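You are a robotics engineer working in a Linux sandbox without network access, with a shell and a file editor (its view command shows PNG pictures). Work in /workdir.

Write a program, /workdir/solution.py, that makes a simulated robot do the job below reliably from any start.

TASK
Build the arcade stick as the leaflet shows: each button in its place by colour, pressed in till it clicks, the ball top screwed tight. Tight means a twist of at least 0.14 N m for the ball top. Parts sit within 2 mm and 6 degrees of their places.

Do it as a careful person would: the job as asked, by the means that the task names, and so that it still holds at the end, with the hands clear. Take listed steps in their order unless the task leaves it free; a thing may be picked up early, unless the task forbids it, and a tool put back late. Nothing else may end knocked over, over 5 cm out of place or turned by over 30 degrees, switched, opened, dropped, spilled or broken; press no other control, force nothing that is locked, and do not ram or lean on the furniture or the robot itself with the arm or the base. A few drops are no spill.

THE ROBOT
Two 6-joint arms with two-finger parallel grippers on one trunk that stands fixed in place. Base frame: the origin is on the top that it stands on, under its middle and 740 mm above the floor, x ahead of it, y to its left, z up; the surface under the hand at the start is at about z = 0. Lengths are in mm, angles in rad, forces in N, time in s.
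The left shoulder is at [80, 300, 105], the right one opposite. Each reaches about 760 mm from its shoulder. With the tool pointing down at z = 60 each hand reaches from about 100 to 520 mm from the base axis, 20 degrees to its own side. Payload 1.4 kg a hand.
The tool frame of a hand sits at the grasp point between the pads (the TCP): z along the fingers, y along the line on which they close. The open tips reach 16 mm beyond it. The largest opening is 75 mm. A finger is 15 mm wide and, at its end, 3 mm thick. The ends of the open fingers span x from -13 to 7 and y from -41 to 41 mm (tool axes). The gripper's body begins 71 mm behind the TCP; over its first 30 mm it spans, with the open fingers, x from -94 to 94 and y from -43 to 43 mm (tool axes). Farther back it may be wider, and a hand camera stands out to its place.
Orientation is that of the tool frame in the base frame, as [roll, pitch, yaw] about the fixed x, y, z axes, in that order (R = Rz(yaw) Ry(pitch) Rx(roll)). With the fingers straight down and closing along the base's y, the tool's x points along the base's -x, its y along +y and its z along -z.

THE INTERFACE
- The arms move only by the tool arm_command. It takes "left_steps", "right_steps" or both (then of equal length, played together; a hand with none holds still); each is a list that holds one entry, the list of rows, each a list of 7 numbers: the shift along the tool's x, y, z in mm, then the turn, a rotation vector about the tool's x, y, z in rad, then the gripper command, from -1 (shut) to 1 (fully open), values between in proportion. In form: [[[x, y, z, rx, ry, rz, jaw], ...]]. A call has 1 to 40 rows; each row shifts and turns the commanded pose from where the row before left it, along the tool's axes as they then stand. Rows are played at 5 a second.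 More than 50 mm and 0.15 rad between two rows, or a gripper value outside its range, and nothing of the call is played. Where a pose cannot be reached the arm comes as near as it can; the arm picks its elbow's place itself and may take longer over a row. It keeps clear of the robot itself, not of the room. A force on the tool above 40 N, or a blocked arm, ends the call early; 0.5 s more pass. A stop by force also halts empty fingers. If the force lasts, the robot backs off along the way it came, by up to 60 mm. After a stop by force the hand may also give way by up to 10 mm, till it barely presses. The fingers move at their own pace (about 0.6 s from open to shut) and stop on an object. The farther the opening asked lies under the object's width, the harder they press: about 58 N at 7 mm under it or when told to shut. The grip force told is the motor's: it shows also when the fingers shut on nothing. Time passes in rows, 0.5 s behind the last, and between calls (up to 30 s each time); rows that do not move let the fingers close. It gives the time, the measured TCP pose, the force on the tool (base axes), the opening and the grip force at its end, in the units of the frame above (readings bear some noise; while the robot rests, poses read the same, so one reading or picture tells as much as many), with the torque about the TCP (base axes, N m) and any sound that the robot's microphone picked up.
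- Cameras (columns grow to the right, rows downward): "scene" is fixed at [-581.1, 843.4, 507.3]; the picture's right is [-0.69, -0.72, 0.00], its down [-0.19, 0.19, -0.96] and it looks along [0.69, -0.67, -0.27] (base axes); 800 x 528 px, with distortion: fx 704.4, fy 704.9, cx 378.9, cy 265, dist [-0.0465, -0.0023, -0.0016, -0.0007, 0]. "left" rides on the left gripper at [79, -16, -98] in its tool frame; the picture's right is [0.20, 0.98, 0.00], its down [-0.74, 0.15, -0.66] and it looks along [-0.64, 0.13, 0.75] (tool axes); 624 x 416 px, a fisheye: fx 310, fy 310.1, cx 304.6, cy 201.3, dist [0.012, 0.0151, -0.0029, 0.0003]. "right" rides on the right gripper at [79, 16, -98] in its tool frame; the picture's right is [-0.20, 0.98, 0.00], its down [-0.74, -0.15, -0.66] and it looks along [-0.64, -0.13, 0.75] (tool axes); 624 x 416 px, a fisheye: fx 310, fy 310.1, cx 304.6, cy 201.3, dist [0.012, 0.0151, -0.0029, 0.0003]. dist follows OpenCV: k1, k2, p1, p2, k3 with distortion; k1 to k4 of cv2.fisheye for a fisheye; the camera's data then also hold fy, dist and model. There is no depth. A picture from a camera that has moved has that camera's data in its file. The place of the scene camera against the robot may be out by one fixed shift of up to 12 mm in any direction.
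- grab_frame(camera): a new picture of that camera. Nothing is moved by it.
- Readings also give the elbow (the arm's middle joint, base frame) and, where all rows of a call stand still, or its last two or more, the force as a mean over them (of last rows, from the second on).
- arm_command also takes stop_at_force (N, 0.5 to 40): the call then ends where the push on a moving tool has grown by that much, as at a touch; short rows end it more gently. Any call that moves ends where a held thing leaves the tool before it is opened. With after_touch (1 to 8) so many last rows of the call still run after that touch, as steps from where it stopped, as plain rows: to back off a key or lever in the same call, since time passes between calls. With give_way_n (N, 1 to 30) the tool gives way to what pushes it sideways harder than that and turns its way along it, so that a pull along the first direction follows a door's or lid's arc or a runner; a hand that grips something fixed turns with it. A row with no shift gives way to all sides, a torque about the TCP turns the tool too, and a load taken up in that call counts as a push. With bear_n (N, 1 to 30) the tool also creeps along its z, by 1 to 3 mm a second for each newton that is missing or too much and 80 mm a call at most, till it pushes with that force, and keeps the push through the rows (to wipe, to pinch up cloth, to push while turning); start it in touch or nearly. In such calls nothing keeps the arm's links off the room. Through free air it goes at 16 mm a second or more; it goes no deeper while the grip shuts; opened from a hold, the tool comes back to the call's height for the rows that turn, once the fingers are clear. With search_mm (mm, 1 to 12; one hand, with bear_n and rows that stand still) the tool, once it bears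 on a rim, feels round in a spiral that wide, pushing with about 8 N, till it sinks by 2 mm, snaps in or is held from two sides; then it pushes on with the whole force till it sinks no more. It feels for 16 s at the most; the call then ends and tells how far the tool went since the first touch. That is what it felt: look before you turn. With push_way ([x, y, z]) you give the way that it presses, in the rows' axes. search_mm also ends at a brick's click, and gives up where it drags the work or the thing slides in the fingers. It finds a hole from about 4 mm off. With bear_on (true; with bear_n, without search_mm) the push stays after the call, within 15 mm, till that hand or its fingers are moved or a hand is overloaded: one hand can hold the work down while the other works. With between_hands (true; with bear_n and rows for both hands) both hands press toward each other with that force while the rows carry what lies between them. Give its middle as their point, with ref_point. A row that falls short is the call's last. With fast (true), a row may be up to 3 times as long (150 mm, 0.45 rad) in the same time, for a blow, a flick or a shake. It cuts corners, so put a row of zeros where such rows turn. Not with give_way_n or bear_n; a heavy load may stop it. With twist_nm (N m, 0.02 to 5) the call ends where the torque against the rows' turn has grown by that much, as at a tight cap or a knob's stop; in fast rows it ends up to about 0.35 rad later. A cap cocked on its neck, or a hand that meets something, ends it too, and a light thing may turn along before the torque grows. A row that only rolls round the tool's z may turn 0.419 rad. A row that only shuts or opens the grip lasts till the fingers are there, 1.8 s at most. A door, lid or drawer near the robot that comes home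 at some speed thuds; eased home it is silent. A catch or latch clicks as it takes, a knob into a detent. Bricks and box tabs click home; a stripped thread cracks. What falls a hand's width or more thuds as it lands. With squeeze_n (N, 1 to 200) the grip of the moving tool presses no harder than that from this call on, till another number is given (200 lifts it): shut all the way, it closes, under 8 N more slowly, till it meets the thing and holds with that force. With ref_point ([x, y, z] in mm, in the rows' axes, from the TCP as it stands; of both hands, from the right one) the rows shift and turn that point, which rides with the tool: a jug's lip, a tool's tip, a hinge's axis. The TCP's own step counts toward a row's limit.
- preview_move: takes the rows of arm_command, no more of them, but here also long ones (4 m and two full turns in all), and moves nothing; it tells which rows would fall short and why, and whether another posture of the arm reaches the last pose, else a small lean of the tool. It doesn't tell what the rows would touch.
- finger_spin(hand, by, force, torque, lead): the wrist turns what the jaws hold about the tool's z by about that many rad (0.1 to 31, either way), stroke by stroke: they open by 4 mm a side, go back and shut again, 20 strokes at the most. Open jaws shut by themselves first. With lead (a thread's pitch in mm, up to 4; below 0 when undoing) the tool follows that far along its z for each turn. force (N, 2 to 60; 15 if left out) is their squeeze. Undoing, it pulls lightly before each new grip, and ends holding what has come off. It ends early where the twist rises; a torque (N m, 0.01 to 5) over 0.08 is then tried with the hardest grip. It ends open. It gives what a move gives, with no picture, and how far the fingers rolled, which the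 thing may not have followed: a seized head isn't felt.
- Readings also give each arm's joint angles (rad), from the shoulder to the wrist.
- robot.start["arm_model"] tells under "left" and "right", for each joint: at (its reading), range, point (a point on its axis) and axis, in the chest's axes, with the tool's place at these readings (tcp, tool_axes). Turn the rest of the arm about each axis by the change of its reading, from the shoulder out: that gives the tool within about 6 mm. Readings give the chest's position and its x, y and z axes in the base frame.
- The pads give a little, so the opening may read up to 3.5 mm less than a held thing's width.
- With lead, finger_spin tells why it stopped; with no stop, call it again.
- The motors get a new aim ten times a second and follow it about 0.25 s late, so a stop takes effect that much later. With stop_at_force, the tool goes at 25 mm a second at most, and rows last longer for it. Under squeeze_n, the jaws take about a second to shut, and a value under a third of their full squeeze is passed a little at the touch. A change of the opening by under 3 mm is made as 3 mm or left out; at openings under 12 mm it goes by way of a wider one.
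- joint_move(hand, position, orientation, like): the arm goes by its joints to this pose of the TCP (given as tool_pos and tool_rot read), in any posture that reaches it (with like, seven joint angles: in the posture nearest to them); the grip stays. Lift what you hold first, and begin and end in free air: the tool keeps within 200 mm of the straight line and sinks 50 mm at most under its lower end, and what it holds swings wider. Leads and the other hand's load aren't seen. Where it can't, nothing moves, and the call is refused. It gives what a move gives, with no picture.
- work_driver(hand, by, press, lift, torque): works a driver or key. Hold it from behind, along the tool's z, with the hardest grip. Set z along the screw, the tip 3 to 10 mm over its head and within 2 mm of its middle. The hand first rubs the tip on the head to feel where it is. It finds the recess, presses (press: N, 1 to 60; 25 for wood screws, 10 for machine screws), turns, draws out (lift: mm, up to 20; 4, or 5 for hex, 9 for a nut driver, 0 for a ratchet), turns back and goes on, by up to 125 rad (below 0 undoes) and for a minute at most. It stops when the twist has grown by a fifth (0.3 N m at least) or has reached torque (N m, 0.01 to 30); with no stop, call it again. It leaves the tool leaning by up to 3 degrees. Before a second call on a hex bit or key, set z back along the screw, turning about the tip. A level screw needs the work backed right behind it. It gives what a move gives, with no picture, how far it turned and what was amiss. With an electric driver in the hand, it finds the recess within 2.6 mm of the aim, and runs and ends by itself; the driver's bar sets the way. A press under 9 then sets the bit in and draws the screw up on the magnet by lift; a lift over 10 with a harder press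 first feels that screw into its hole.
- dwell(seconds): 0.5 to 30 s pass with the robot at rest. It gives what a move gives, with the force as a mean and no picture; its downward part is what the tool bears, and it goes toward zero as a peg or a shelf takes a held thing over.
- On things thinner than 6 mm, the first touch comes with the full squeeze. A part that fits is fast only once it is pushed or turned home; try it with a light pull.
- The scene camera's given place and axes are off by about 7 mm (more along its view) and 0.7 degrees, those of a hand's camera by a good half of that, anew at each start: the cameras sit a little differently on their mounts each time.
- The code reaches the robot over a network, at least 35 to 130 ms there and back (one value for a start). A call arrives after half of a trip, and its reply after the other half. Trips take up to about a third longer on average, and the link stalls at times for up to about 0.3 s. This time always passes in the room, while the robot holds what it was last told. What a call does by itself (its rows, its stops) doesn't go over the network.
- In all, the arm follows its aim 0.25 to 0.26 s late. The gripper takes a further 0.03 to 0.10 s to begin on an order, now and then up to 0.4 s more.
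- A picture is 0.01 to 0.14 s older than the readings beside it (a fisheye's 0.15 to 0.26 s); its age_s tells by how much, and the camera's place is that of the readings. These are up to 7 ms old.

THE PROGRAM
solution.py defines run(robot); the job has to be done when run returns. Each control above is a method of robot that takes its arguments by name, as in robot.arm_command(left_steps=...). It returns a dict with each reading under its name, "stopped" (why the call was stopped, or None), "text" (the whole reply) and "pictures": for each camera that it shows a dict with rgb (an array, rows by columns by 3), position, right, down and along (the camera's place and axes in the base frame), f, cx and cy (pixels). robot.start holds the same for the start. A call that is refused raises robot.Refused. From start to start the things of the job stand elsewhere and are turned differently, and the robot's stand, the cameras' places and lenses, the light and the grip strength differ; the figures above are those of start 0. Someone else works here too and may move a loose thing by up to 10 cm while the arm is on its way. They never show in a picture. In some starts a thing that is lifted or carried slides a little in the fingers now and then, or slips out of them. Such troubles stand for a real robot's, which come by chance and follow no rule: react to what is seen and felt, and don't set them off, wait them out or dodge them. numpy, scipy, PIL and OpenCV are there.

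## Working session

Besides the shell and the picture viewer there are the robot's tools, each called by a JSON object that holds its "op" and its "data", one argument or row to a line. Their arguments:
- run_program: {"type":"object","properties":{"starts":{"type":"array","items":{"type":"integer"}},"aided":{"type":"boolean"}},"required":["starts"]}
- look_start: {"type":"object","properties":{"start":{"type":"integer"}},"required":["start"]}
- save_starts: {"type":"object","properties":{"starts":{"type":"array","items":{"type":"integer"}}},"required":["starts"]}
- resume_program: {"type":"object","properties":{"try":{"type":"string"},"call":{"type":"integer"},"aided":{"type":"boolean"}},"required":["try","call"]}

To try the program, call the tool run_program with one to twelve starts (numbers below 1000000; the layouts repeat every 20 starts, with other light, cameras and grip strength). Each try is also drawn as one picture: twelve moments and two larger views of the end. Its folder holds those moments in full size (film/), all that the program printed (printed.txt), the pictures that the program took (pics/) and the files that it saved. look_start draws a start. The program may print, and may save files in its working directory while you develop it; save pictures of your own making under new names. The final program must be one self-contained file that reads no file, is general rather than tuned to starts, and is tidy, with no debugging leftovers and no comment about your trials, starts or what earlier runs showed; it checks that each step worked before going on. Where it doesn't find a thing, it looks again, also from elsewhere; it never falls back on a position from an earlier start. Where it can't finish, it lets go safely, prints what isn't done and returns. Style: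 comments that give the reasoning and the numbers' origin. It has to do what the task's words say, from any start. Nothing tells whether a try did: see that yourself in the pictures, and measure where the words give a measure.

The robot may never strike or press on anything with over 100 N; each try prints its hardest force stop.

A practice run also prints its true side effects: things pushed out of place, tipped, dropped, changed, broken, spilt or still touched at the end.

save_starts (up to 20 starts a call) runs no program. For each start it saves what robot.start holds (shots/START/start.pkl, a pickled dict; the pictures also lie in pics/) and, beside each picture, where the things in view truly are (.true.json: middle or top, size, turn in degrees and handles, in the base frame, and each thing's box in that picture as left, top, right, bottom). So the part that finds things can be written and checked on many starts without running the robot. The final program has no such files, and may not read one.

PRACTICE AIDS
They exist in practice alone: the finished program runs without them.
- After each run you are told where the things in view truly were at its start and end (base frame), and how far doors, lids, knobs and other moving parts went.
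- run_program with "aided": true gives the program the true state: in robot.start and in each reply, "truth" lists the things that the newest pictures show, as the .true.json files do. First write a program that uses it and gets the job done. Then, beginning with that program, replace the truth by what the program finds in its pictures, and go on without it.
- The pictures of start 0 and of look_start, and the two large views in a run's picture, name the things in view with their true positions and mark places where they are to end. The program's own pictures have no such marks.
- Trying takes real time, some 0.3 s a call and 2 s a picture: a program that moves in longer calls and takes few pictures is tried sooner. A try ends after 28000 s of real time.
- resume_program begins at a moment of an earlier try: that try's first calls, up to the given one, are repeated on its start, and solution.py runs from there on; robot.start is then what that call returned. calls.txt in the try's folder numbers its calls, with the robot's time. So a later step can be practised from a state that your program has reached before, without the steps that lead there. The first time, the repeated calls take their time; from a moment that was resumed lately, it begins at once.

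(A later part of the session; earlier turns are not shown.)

```bash
cd /workdir && ls && ls src w runs && cat build.py && cat src/10_geometry.py src/20_view.py
```

```text
build.py
pics
runs
shots
solution.py
src
start0
w
runs:
002_start1
003_start1
004_start1
004_start13
004_start4
005_start0
005_start13
005_start15
006_start0
006_start10
006_start13
007_start1
007_start13
008_start1
008_start13
009_start1
009_start2

src:
10_geometry.py
20_view.py
30_arm.py
40_case.py
50_shapes.py

w:
V.npy
__pycache__
a.png
a1.py
a2.py
a3.py
a4.py
a5.py
a6.py
b.png
b1.py
b2.py
b3.py
b4.py
b5.py
b6.py
b7.py
b8.py
b9.py
c1.py
c2.py
c3.py
c4.py
c4_006_start0.pkl
c4_006_start10.pkl
c4_006_start13.pkl
cam.py
devhook.py
dv.py
exp.py
exp2.py
exp3.py
exp4.py
exp5.py
expbase.py
exph.py
fit_004_start1.pkl
fit_004_start13.pkl
fit_004_start4.pkl
kin.py
lib.py
mont.py
mosaic.png
pan.py
scenes.png
show.sh
import glob,sys
src='\n\n'.join(open(f).read() for f in sorted(glob.glob('/workdir/src/[0-9]*.py')))
open('/workdir/w/lib.py','w').write(src)
if len(sys.argv)>1:
    extra='' if sys.argv[1]=='final' else '\n\n'+open('/workdir/w/devhook.py').read()+''.join('\n\n'+open(f'/workdir/w/{a}.py').read() for a in sys.argv[1:])
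    open('/workdir/solution.py','w').write(src+extra)
import cv2
import numpy as np
from scipy.spatial.transform import Rotation

# --------------------------------------------------------------------------------------------------
# Geometry. Poses are 4 x 4 matrices, lengths are mm and angles rad.
# --------------------------------------------------------------------------------------------------
X, Y, UP = np.eye(3)
DOWNWARD = np.diag([-1.0, 1.0, -1.0])  # the tool's axes with the fingers straight down
inv, norm = np.linalg.inv, np.linalg.norm


def unit(v):
    return v / np.maximum(norm(v, axis=-1, keepdims=True), 1e-9)


def rot(vector):
    return cv2.Rodrigues(np.asarray(vector, float))[0]


def frame(rotation=np.eye(3), place=(0, 0, 0)):
    pose = np.eye(4)
    pose[:3, :3], pose[:3, 3] = rotation, place
    return pose


def apply(pose, points):
    return np.asarray(points, float) @ pose[:3, :3].T + pose[:3, 3]


def shifted(pose, shift):
    return frame(pose[:3, :3], pose[:3, 3] + shift)


def twist(step):
    """The pose that a shift and a rotation vector stand for."""
    return frame(rot(step[3:6]), step[:3])


def step_between(a, b):
    """The shift and rotation vector, in a's axes, that lead from pose a to pose b."""
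    step = inv(a) @ b
    return np.r_[step[:3, 3], Rotation.from_matrix(step[:3, :3]).as_rotvec()]


def angle_between(a, b):
    return np.arctan2(norm(np.cross(a, b)), np.dot(a, b))


def tilt_to(axis):
    """The least rotation that takes UP to the axis."""
    return rot(unit(np.cross(UP, axis) + 1e-8 * X) * angle_between(UP, axis))


def level(heading):
    heading = np.asarray(heading, float)
    return np.stack([np.cos(heading), np.sin(heading), 0 * heading], -1)


def circle(count):
    return level(np.arange(count) * 2 * np.pi / count)
# --------------------------------------------------------------------------------------------------
# Pictures, and the fit of known edges to them
# --------------------------------------------------------------------------------------------------
GAMMA = 2.2


class View:
    """A hand camera's fisheye picture. `pose` is the camera's pose in the base frame."""

    def __init__(self, picture, opening):
        self.light = cv2.GaussianBlur((np.asarray(picture["rgb"], np.float32) / 255) ** GAMMA, (0, 0), 0.7)
        self.rgb = 255 * self.light ** (1 / GAMMA)
        self.focal = np.array([picture["f"], picture.get("fy", picture["f"])], float)
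        self.centre = np.array([picture["cx"], picture["cy"]], float)
        self.bending = np.r_[np.asarray(picture["dist"], float)[3::-1], 1.0]
        self.size = np.array(self.rgb.shape[1::-1])
        self.opening = opening
        hue, saturation, value = cv2.split(cv2.cvtColor(self.rgb, cv2.COLOR_RGB2HSV))
        # Saturation is damped in the dark, where it is mostly grain. Brightness is told against that of
        # the picture's coloured parts, the table and the mat, so that the exposure drops out.
        saturation *= value / np.maximum(value, 80)
        self.tones = hue, saturation, value / np.median(np.r_[self.rgb[..., 1][saturation > 0.25], 100])
        self.pose = self.tool = np.eye(4)

    def place(self, tool, mount):
        self.tool, self.pose = tool, tool @ mount
        return self

    def lens(self, points):
        """Pixels of points given in the camera's axes."""
        off = np.maximum(np.hypot(points[..., 0], points[..., 1]), 1e-9)
        angle = np.arctan2(off, points[..., 2])
        bent = angle * np.polyval(self.bending, np.minimum(angle, 1.5) ** 2)
        return points[..., :2] * (bent / off)[..., None] * self.focal + self.centre

    def project(self, points):
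        return self.lens(apply(inv(self.pose), points))

    def rays(self, pixels):
        flat = (np.asarray(pixels, float) - self.centre) / self.focal
        angle = bent = norm(flat, axis=-1, keepdims=True)
        for _ in range(5):
            angle = bent / np.polyval(self.bending, angle ** 2)
        return np.concatenate([unit(flat) * np.sin(angle), np.cos(angle)], -1) @ self.pose[:3, :3].T

    def on_level(self, pixels, height):
        """Where the pixels' rays meet a level plane; very far away for rays that do not fall."""
        rays = self.rays(pixels)
        return self.pose[:3, 3] + rays * (height - self.pose[2, 3]) / np.minimum(rays[..., 2:], -1e-3)

    def inside(self, pixels, border=3):
        return np.all((pixels >= border) & (pixels < self.size - 1 - border), -1)


def sample(image, pixels):
    pixels = np.asarray(pixels, np.float32)
    return cv2.remap(image, pixels[..., 0], pixels[..., 1], cv2.INTER_CUBIC, borderMode=cv2.BORDER_REPLICATE)


def brighter(before, after):
    return after.max(-1) - before.max(-1)


def whiter(before, after):
    return after.min(-1) - before.min(-1)


def find_edges(view, pixels, normals, reach, contrast):
    """How far along each normal the best edge lies (px), and its contrast; nearer edges are preferred."""
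    offsets, rows = np.arange(-reach - 2.5, reach + 2.51, 0.5), np.arange(len(pixels))
    light = np.maximum(sample(view.light, pixels[:, None] + offsets[None, :, None] * normals[:, None]), 0)
    colours, steps, offsets = 255 * light ** (1 / GAMMA), light[:, 4:] - light[:, :-4], offsets[2:-2]
    strength = contrast(colours[:, :-4], colours[:, 4:])
    rough = 3 + np.argmax((strength * (1 - 0.5 * (offsets / reach) ** 2))[:, 3:-3], 1)
    # The lens blurs light, not grey levels, in which bright things look half a pixel too large.
    rise = np.sum(steps * steps[rows, rough][:, None], -1)
    best = rough - 2 + np.argmax(rise[rows[:, None], rough[:, None] + np.arange(-2, 3)], 1)
    low, peak, high = (rise[rows, best + k] for k in (-1, 0, 1))
    vertex = np.clip(0.5 * (low - high) / np.minimum(low - 2 * peak + high, -1e-12), -1, 1)
    return offsets[best] + 0.5 * vertex, strength[rows, rough]


class Fit:
    """Fits the pose of a rigid thing, in the camera's axes, to the edges of one picture.

    edges(pose) gives, in the thing's own axes, the points of its visible edges, their tangents and
    the side that they face, and the contrast function that is high across them. `spread` tells how far
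    (mm and rad, along the guess's axes) the pose may lie from the guess; `reaches` are the search
    lengths (px) of the rounds.
    """
    LEAST_CONTRAST = 10  # grey levels over two pixels, about three times the cameras' grain
    EDGE_ERROR = 0.8     # px; more than one edge's scatter, since neighbouring edges err together

    def __init__(self, view, edges, guess, spread, reaches, start=None):
        self.pose = guess if start is None else start
        self.found, self.share = 0, 0.0
        prior = np.diag(np.asarray(spread, float) ** -2)
        self.knowledge = np.zeros((6, 6))
        for reach in reaches:
            points, tangents, facing, contrast = edges(self.pose)
            if len(points) < 8:
                self.found, self.share = 0, 0.0
                return
            pixels = view.lens(apply(self.pose, points))
            normals = unit(view.lens(apply(self.pose, points + 0.05 * tangents)) - pixels)[:, ::-1] * [-1, 1]
            outward = view.lens(apply(self.pose, points + 0.05 * facing)) - pixels
            normals *= np.sign(np.sum(normals * outward, 1))[:, None]
            offsets, strength = find_edges(view, pixels, normals, reach, contrast)
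            seen = pixels + offsets[:, None] * normals
            usable = (strength > self.LEAST_CONTRAST) & view.inside(pixels)

            def misses(pose):
                return np.sum((view.lens(apply(pose, points)) - seen) * normals, 1)

            for _ in range(3):
                miss = misses(self.pose)
                slope = np.stack([misses(self.pose @ twist(d)) - miss for d in 1e-4 * np.eye(6)], 1) / 1e-4
                weight = usable / (1 + (miss / (0.3 * reach)) ** 2) ** 2 / self.EDGE_ERROR ** 2
                self.knowledge = slope.T @ (slope * weight[:, None])
                pull = slope.T @ (weight * miss) + prior @ step_between(guess, self.pose)
                self.pose = self.pose @ twist(-np.linalg.solve(self.knowledge + prior, pull))
            self.found = int(np.sum(usable & (np.abs(misses(self.pose)) < 1)))
            self.share = self.found / max(np.sum(view.inside(pixels)), 1)
```

```bash
cd /workdir && cat src/30_arm.py src/40_case.py
```

```text
# --------------------------------------------------------------------------------------------------
# The arm
# --------------------------------------------------------------------------------------------------
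# Link sizes, reduced from robot.start["arm_model"]: a turning base, three pitch joints in one plane,
# a sideways wrist joint, and the roll, whose axis passes 44 mm in front of the TCP.
SHOULDER_OUT, UPPER_ARM, FOREARM, FOREARM_CRANK, WRIST_DROP = 20.0, 264.0, 252.2, 0.2402, 74.0
WRIST_TO_TCP = np.array([44.0, 0.0, 166.3])
FULL_OPENING = 75.0

# Corners of one finger in tool axes (y from its pad), triangulated from the hand cameras: the outer
# side from root to tip, the two ends of the tip, and the root of the sloping front edge.
FINGER = np.array([[5.5, 27.1, -58.6], [5.4, 7.6, -11.7], [5.1, 2.7, 16.3], [5.1, -0.5, 14.5],
                   [-10.1, -0.3, 11.6], [-67.0, 3.4, -52.6]])


class Trouble(Exception):
    """A step did not work; the text says what was seen or felt."""


class Arm:
    """One arm. Its motors' angles are read; its links lie off them by offsets and sag that are fitted here."""

    def __init__(self, robot, name):
        self.robot, self.name, self.reply = robot, name, robot.start
        self.side = 1 if name == "left" else -1
        model = robot.start["arm_model"][name]
        self.base = np.array(model["point"][0]) * [1, 1, 0] + [0, 0, robot.start["chest position"][2]]
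        limits = np.array(model["range"], float)[[0, 1, 3, 4, 5, 6]]
        limits[0] = np.sort(-self.side * limits[0])
        limits[4] -= np.pi / 2
        self.limits = limits
        self.errors = np.zeros(18)  # joint offsets, sag per N m, and the tool's own misplacement
        self.mount = np.eye(4)      # the camera in tool axes
        self.aim = self.read()      # where the motors are taken to be
        self.lead = np.zeros(6)     # how far their command runs ahead of that, to make up for friction
        self.jaw = FULL_OPENING

    # ---- kinematics

    def chain(self, q):
        """The tool's pose, and each joint's axis and a point on it."""
        out, across = level(q[0]), level(q[0] + np.pi / 2)
        points = [self.base, self.base + SHOULDER_OUT * out]
        for length, lean in ((UPPER_ARM, q[1]), (FOREARM, q[1] + q[2] - FOREARM_CRANK), (WRIST_DROP, sum(q[1:4]))):
            points.append(points[-1] + length * (np.sin(lean) * out + np.cos(lean) * UP))
        wrist = rot(q[0] * UP) @ rot((sum(q[1:4]) - np.pi) * Y) @ rot(q[4] * X)
        tool = wrist @ rot(q[5] * UP) @ DOWNWARD
        axes = [UP, across, across, across, wrist[:, 0], wrist[:, 2]]
        return frame(tool, points[-1] + tool @ WRIST_TO_TCP), np.array(axes), np.array(points + points[-1:])

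    def solve(self, tool):
        """The joint angles for a tool pose, elbow up; NaN beyond the arm's length."""
        wrist = apply(tool, -WRIST_TO_TCP) - self.base
        turn = np.arctan2(wrist[1], wrist[0])
        m = rot(-turn * UP) @ tool[:3, :3] @ DOWNWARD
        pitch = np.arctan2(m[0, 2], m[2, 2])
        out = norm(wrist[:2]) - SHOULDER_OUT + WRIST_DROP * np.sin(pitch)
        up = wrist[2] + WRIST_DROP * np.cos(pitch)
        cosine = (out ** 2 + up ** 2 - UPPER_ARM ** 2 - FOREARM ** 2) / (2 * UPPER_ARM * FOREARM)
        if abs(cosine) > 1:
            return np.full(6, np.nan)
        bend = np.arccos(cosine)
        shoulder = np.arctan2(out, up) - np.arctan2(FOREARM * np.sin(bend), UPPER_ARM + FOREARM * cosine)
        elbow = bend + FOREARM_CRANK
        return np.array([turn, shoulder, elbow, np.pi + pitch - shoulder - elbow,
                         -np.arcsin(np.clip(m[1, 2], -1, 1)), np.arctan2(m[1, 0], m[1, 1])])

    def weight_torques(self, q):
        """N m that the arm's own weight puts on the joints. Rough masses do: the sag is fitted."""
        tool, axes, points = self.chain(q)
        centres = np.array([(points[1] + points[2]) / 2, (points[2] + points[3]) / 2, points[4],
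                            apply(tool, [-44, 0, -130]), apply(tool, [-35, 0, -80])])
        weights = np.array([14.5, 9.5, 4.5, 4.0, 7.0]) * (np.arange(5) >= np.arange(6)[:, None] - 1)
        levers = weights @ centres - weights.sum(1)[:, None] * points
        return (axes[:, 1] * levers[:, 0] - axes[:, 0] * levers[:, 1]) / 1000

    def true_tool(self, motors, errors=None):
        errors = self.errors if errors is None else errors
        links = motors + errors[:6] + errors[6:12] * self.weight_torques(motors)
        return self.chain(links)[0] @ twist(errors[12:])

    def motors_for(self, tool):
        links = self.solve(tool @ inv(twist(self.errors[12:])))
        if np.isnan(links[0]):
            return links
        return links - self.errors[:6] - self.errors[6:12] * self.weight_torques(links)

    def slack(self, motors):
        """How far the nearest joint is from its limit; the elbow also keeps off its stretched posture."""
        if np.isnan(motors[0]):
            return -1.0
        return min(np.min(motors - self.limits[:, 0]), np.min(self.limits[:, 1] - motors),
                   motors[2] - FOREARM_CRANK - 0.35)

    def reaches(self, tool, slack=0.02):
        return self.slack(self.motors_for(tool)) > slack

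    # ---- readings

    def reading(self, key):
        return np.array(self.reply[f"{self.name}_{key}"], float)

    def read_tool(self):
        return frame(Rotation.from_euler("xyz", self.reading("tool_rot")).as_matrix(), self.reading("tool_pos"))

    def read(self):
        return self.solve(self.read_tool())

    @property
    def tool(self):
        return self.true_tool(self.aim)

    @property
    def opening(self):
        return float(self.reading("gripper_width"))

    def look(self):
        picture = self.robot.grab_frame(camera=self.name)["pictures"][self.name]
        return View(picture, self.opening).place(self.tool, self.mount)

    def find_mount(self, picture):
        """The camera sits some mm off its given place; the outline of the open fingers tells where."""
        view = View(picture, self.opening)
        axes = Rotation.from_matrix(np.transpose([picture[k] for k in ("right", "down", "along")])).as_matrix()
        guess = inv(frame(axes, picture["position"])) @ self.read_tool()
        points, tangents, facing = [], [], []
        for sign in (1, -1):
            corners = (FINGER + view.opening / 2 * Y) * [1, sign, 1]
            sides = [sign * Y, sign * Y, UP, -sign * Y, -sign * Y]
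            for a, b, count, side in zip(corners, corners[1:], (12, 10, 2, 4, 14), sides):
                for share in np.linspace(0.12, 0.88, count) if count > 2 else (0.4, 0.6):
                    points.append(a + share * (b - a))
                    tangents.append(unit(b - a))
                    facing.append(side)
        edges = np.array(points), np.array(tangents), np.array(facing), brighter
        fit = Fit(view, lambda pose: edges, guess, [8] * 3 + [0.01] * 3, (16, 14, 10, 6, 4, 2, 2))
        self.mount = inv(fit.pose)
        return fit.share > 0.7

    # ---- motion

    def play(self, path, **options):
        """Play one row for each set of motor angles. Returns False if the call was stopped early."""
        for first in range(0, len(path), 40):
            piece = path[first:first + 40]
            poses = [self.chain(q + self.lead)[0] for q in [self.aim, *piece]]
            jaw = 2 * self.jaw / FULL_OPENING - 1
            rows = [[*map(float, step_between(a, b)), jaw] for a, b in zip(poses, poses[1:])]
            self.reply = self.robot.arm_command(**{f"{self.name}_steps": [rows]}, **options)
            if self.reply["stopped"] or "out of reach" in self.reply["text"]:
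                self.aim, self.lead = self.read(), np.zeros(6)
                return False
            self.aim = piece[-1]
        return True

    def spaced(self, postures, pace):
        """Rows through the postures, straight in joint space, with at most `pace` mm of travel in each."""
        path, last = [], self.aim
        for q in postures:
            if self.slack(q) < -0.02:
                raise Trouble(f"a pose is out of the {self.name} arm's reach")
            poses = [self.chain(last + share * (q - last))[0] for share in np.linspace(0, 1, 5)]
            steps = np.array([step_between(a, b) for a, b in zip(poses, poses[1:])])
            # A turn counts as its arc at 330 mm, the ratio of a row's limits (50 mm, 0.15 rad).
            length = 4 * max(norm(steps[:, :3], axis=1).max(), 330 * norm(steps[:, 3:], axis=1).max())
            count = int(length / pace) + 1
            path += [last + (q - last) * (k + 1) / count for k in range(count)]
            last = q
        return path

    def line(self, tool, pace):
        """Rows along the straight line to a tool pose."""
        start = self.tool
        step = step_between(start, tool)
        count = int(max(norm(step[:3]), 330 * norm(step[3:])) / pace) + 1
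        shortfall = self.aim - self.motors_for(start)
        path = [self.motors_for(start @ twist(step * (k + 1) / count)) + shortfall for k in range(count)]
        if min(map(self.slack, path)) < -0.03:
            raise Trouble(f"a line leaves the {self.name} arm's reach")
        return path

    def slide(self, tool, pace=10.0, **options):
        return self.play(self.line(tool, pace), **options)

    def settle(self, tool):
        """Come down on a pose with every joint turning the way it turns in a further descent.

        Friction and play leave each joint up to 0.01 rad behind its command. Ending every approach
        alike makes that lag repeat, so what one picture shows can be corrected by the next approach.
        """
        goal = self.motors_for(tool)
        back = goal - self.motors_for(shifted(tool, -8 * UP))
        back[[0, 4, 5]] = 0.014, -0.024, 0.024
        back[1:4] = np.sign(back[1:4]) * np.maximum(np.abs(back[1:4]), [0.012, 0.016, 0.022])
        away = np.clip(goal + back, *self.limits.T)
        path = self.spaced([away], 25.0) + [goal + (away - goal) * share for share in (1, 0.6, 0.3, 0.12, 0, 0)]
        if not self.play(path):
            raise Trouble(f"the {self.name} arm was stopped on its way")
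        self.take_reading()

    def take_reading(self):
        self.aim, self.lead = self.read(), self.aim + self.lead - self.read()
        if np.abs(self.lead).max() > 0.035:  # more than friction explains: the robot has set the command anew
            self.lead = np.zeros(6)

    def set_jaw(self, opening, squeeze=200):
        self.jaw = float(np.clip(opening, 0, FULL_OPENING))
        self.play([self.aim], squeeze_n=squeeze)
# --------------------------------------------------------------------------------------------------
# The case. Its printed panel is the target by which the arms are calibrated and steered.
# --------------------------------------------------------------------------------------------------
# Case axes: origin in the middle of the panel's face, x away from the player, y to the player's left.
# All sizes were measured on rectified pictures of the kit.
PANEL_HEIGHT = 56.0
PANEL_HALF = np.array([95.0, 145.0])
HOLES = np.array([[66, 22, 0], [66, -16, 0],                                     # small ones
                  [4, 4, 0], [17, -33, 0], [17, -70, 0], [10, -107, 0],          # far row from the left
                  [-37, 4, 0], [-24, -33, 0], [-24, -70, 0], [-31, -107, 0]], float)  # near row
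HOLE_RADII = np.array([12.0] * 2 + [15.0] * 8)
RING_WIDTH = 3.2  # the white ring printed round each hole
SHAFT = np.array([-4.0, 88.0, 0.0])
SHAFT_RING = (25.0, 27.3)
WHITE_STRIPE = np.array([[-75.3, 140, 0], [-75.3, 61.5, 0], [-84.7, 26.7, 0], [-84.7, -125, 0]], float)
STRIPE_WIDTH = 3.2
PLAN_CELL = 2.5  # mm a pixel in the plan view that is searched for the rings


def panel_print():
    """Points, tangents and bright sides of the white print's edges, and the hole that each one rims."""
    points, facing, rim_of = [], [], []
    rings = [(hole, r, r + RING_WIDTH, 28) for hole, r in zip(HOLES, HOLE_RADII)] + [(SHAFT, *SHAFT_RING, 48)]
    for k, (centre, inner, outer, count) in enumerate(rings):
        points += [centre + inner * circle(count), centre + outer * circle(count)]
        facing += [circle(count), -circle(count)]
        rim_of += [k] * count + [-1] * count
    for a, b in zip(WHITE_STRIPE, WHITE_STRIPE[1:]):
        middle = np.linspace(a, b, int(norm(b - a) / 5))[1:-1]
        for side in np.cross(unit(b - a), UP) * [[1], [-1]]:
            points.append(middle - side * STRIPE_WIDTH / 2)
            facing.append(np.tile(side, (len(middle), 1)))
            rim_of += [-1] * len(middle)
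    return np.vstack(points), np.vstack(facing), np.array(rim_of)


def panel_outline():
    """Points along the panel's four sides, short of the rounded corners, and their outward directions."""
    points, facing = [], []
    for out in np.round(circle(4)):
        along = np.cross(UP, out)
        half = np.abs(along[:2]) @ PANEL_HALF - 12
        for offset in np.arange(-half, half, 6.0):
            points.append(out * np.r_[PANEL_HALF, 0] + offset * along)
            facing.append(out)
    return np.array(points), np.array(facing)


def ring_patterns():
    """The rings as thin bright ridges in a plan view, at every five degrees of the case's turn."""
    span = np.arange(-140, 140.1, PLAN_CELL)
    patch = np.stack(np.meshgrid(span, span, indexing="ij"), -1)
    for turn in np.radians(np.arange(-180, 180, 5)):
        pattern = np.zeros(patch.shape[:2], np.float32)
        for centre, radius in zip([*HOLES, SHAFT], [*(HOLE_RADII + RING_WIDTH / 2), np.mean(SHAFT_RING)]):
            off = (norm(patch - (rot(turn * UP) @ centre)[:2], axis=-1) - radius) / 3.5
            pattern += (1 - off ** 2) * np.exp(-off ** 2 / 2)
        yield turn, pattern


PRINT, OUTLINE, RING_PATTERNS = panel_print(), panel_outline(), list(ring_patterns())


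def finger_mask(view, grow=3):
    """The pixels that the hand's own fingers and body cover."""
    mask = np.zeros(view.rgb.shape[:2], np.uint8)
    for sign in (1, -1):
        corners = apply(view.tool, (np.vstack([FINGER, [5.5, 3.4, -58.6]]) + view.opening / 2 * Y) * [1, sign, 1])
        for face in ([0, 1, 2, 3, 6], [3, 4, 5, 6]):
            ring = np.vstack([np.linspace(corners[a], corners[b], 6) for a, b in zip(face, np.roll(face, -1))])
            cv2.fillPoly(mask, [np.round(view.project(ring)).astype(np.int32)], 1)
        roots = view.project(corners[[0, 5, 6]])
        feet = np.vstack([roots + [-25, 110], roots + [25, 110]])
        cv2.fillConvexPoly(mask, cv2.convexHull(np.vstack([roots, feet]).astype(np.int32)), 1)
    mask[int(view.project(apply(view.tool, [-67, 0, -53]))[1]):] = 1
    return cv2.dilate(mask, np.ones((2 * grow + 1,) * 2, np.uint8))


def covered(mask, pixels):
    columns, rows = np.clip(np.round(pixels).astype(int), 0, np.array(mask.shape[::-1]) - 1).T
    return mask[rows, columns] > 0


class Case:
    def __init__(self):
        self.pose = None
        self.filled = set()  # holes that have a button in them

    def fit(self, view, pose, spread, reaches, hidden=None):
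        """Fit the panel, taken to lie at `pose`; the result's `tool` is where the tool then truly is."""
        mask = finger_mask(view) if hidden is None else hidden
        # The arm errs mostly by a turn about its fingertips, so the fit turns about them too.
        pivot = apply(inv(pose), view.tool[:3, 3])

        def edges(placed):
            eye = inv(placed)[:3, 3] + pivot
            points, facing, rim_of = PRINT
            keep = ~np.isin(rim_of, list(self.filled))
            for k in self.filled:  # a seated button stands 7 mm proud and hides what lies behind it
                for height in (3, 7):
                    passing = points + (eye - points) * height / eye[2]
                    keep &= norm((passing - HOLES[k])[:, :2], axis=1) > HOLE_RADII[k] + 4.5 - height * 0.8
            # Only a side that faces away from the camera shows the panel's own edge against the table.
            far = np.sum((OUTLINE[0] - eye) * OUTLINE[1], 1) > 20
            printed = np.arange(keep.sum() + far.sum()) < keep.sum()
            points = np.vstack([points[keep], OUTLINE[0][far]]) - pivot
            facing = np.vstack([facing[keep], OUTLINE[1][far]])
            pixels = view.lens(apply(placed, points))
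            wide = norm(view.lens(apply(placed, points + facing)) - pixels, axis=1) > 0.55
            use = view.inside(pixels) & ~covered(mask, pixels) & (wide | ~printed)
            return (points[use], np.cross(facing[use], UP), facing[use],
                    lambda a, b: np.where(printed[use, None], whiter(a, b), brighter(a, b)))

        fit = Fit(view, edges, inv(view.pose) @ pose @ frame(place=pivot), spread, reaches)
        fit.case = view.pose @ fit.pose @ frame(place=-pivot)
        fit.tool = pose @ inv(fit.case) @ view.tool
        return fit

    def search(self, view):
        """Look for the pattern of rings anywhere and at any turn; returns a good fit, or None."""
        xs, ys = np.arange(0, 720, PLAN_CELL), np.arange(-480, 480, PLAN_CELL)
        grid = np.stack([*np.meshgrid(xs, ys, indexing="ij"), np.full((len(xs), len(ys)), PANEL_HEIGHT)], -1)
        pivot = frame(place=view.tool[:3, 3])
        for lean in (0, 0.05, -0.05, 0.1, -0.1):  # an uncalibrated camera's nod stretches the plan view
            nod = pivot @ frame(rot(lean * view.pose[:3, 0])) @ inv(pivot)
            pixels = view.project(apply(nod, grid))
            plan = sample(np.log(view.rgb.min(2) + 15), pixels)
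            plan = ((plan - cv2.GaussianBlur(plan, (0, 0), 3)) * view.inside(pixels)).astype(np.float32)
            guesses = []
            for turn, pattern in RING_PATTERNS:
                _, score, _, (j, i) = cv2.minMaxLoc(cv2.matchTemplate(plan, pattern, cv2.TM_CCORR))
                guesses.append((score, turn, xs[i + len(pattern) // 2], ys[j + len(pattern) // 2]))
            fits = [self.fit(view, nod @ frame(rot(turn * UP), [x, y, PANEL_HEIGHT]), [15] * 3 + [0.08] * 3,
                             (10, 10, 8, 6, 4, 3, 2, 2)) for _, turn, x, y in sorted(guesses)[-3:]]
            best = max(fits, key=lambda fit: fit.found)
            if best.found > 150 and best.share > 0.7:
                return best
        return None


def calibrate(arms, case, sightings):
    """Fit the arms' errors and the case's place to the tool poses seen against the panel.

    Each sighting holds an arm, its motor angles, the tool's pose in case axes and that pose's covariance.
    """
    # What the errors may be: the task tells of 2 to 6 degrees, which lie mostly in the light wrist joints.
    spread = np.r_[0.006, 0.012, 0.025, 0.05, 0.05, 0.05, 1e-6, 0.002, 0.004, 0.015, 0.015, 0.005,
                   [1.5] * 3, [0.006] * 3]
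    prior = np.r_[np.tile(1 / spread, len(arms)), 0, 0, 0]
    heading = np.arctan2(case.pose[1, 0], case.pose[0, 0])
    values = np.r_[np.concatenate([arm.errors for arm in arms]), case.pose[:2, 3], heading]

    def case_pose(v):
        return frame(rot(v[-1] * UP), [v[-3], v[-2], PANEL_HEIGHT])

    for _ in range(4):
        normal, pull = np.diag(prior ** 2), prior ** 2 * values
        for arm, motors, seen, covariance in sightings:
            own = np.r_[18 * arms.index(arm) + np.arange(18), -3, -2, -1]

            def miss(v):
                return step_between(case_pose(v) @ seen, arm.true_tool(motors, v[:18]))

            now = miss(values[own])
            slope = np.stack([miss(values[own] + d) - now for d in 1e-5 * np.eye(21)], 1) / 1e-5
            # Play in the joints and the readings' noise add about 0.7 mm and 0.15 degrees to each sighting.
            weight = inv(covariance + np.diag(np.r_[[0.7] * 3, [0.0026] * 3] ** 2))
            normal[np.ix_(own, own)] += slope.T @ weight @ slope
            pull[own] += slope.T @ weight @ now
        values = values - np.linalg.solve(normal, pull)
    for k, arm in enumerate(arms):
        arm.errors = values[18 * k:18 * k + 18]
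    case.pose = case_pose(values)
```

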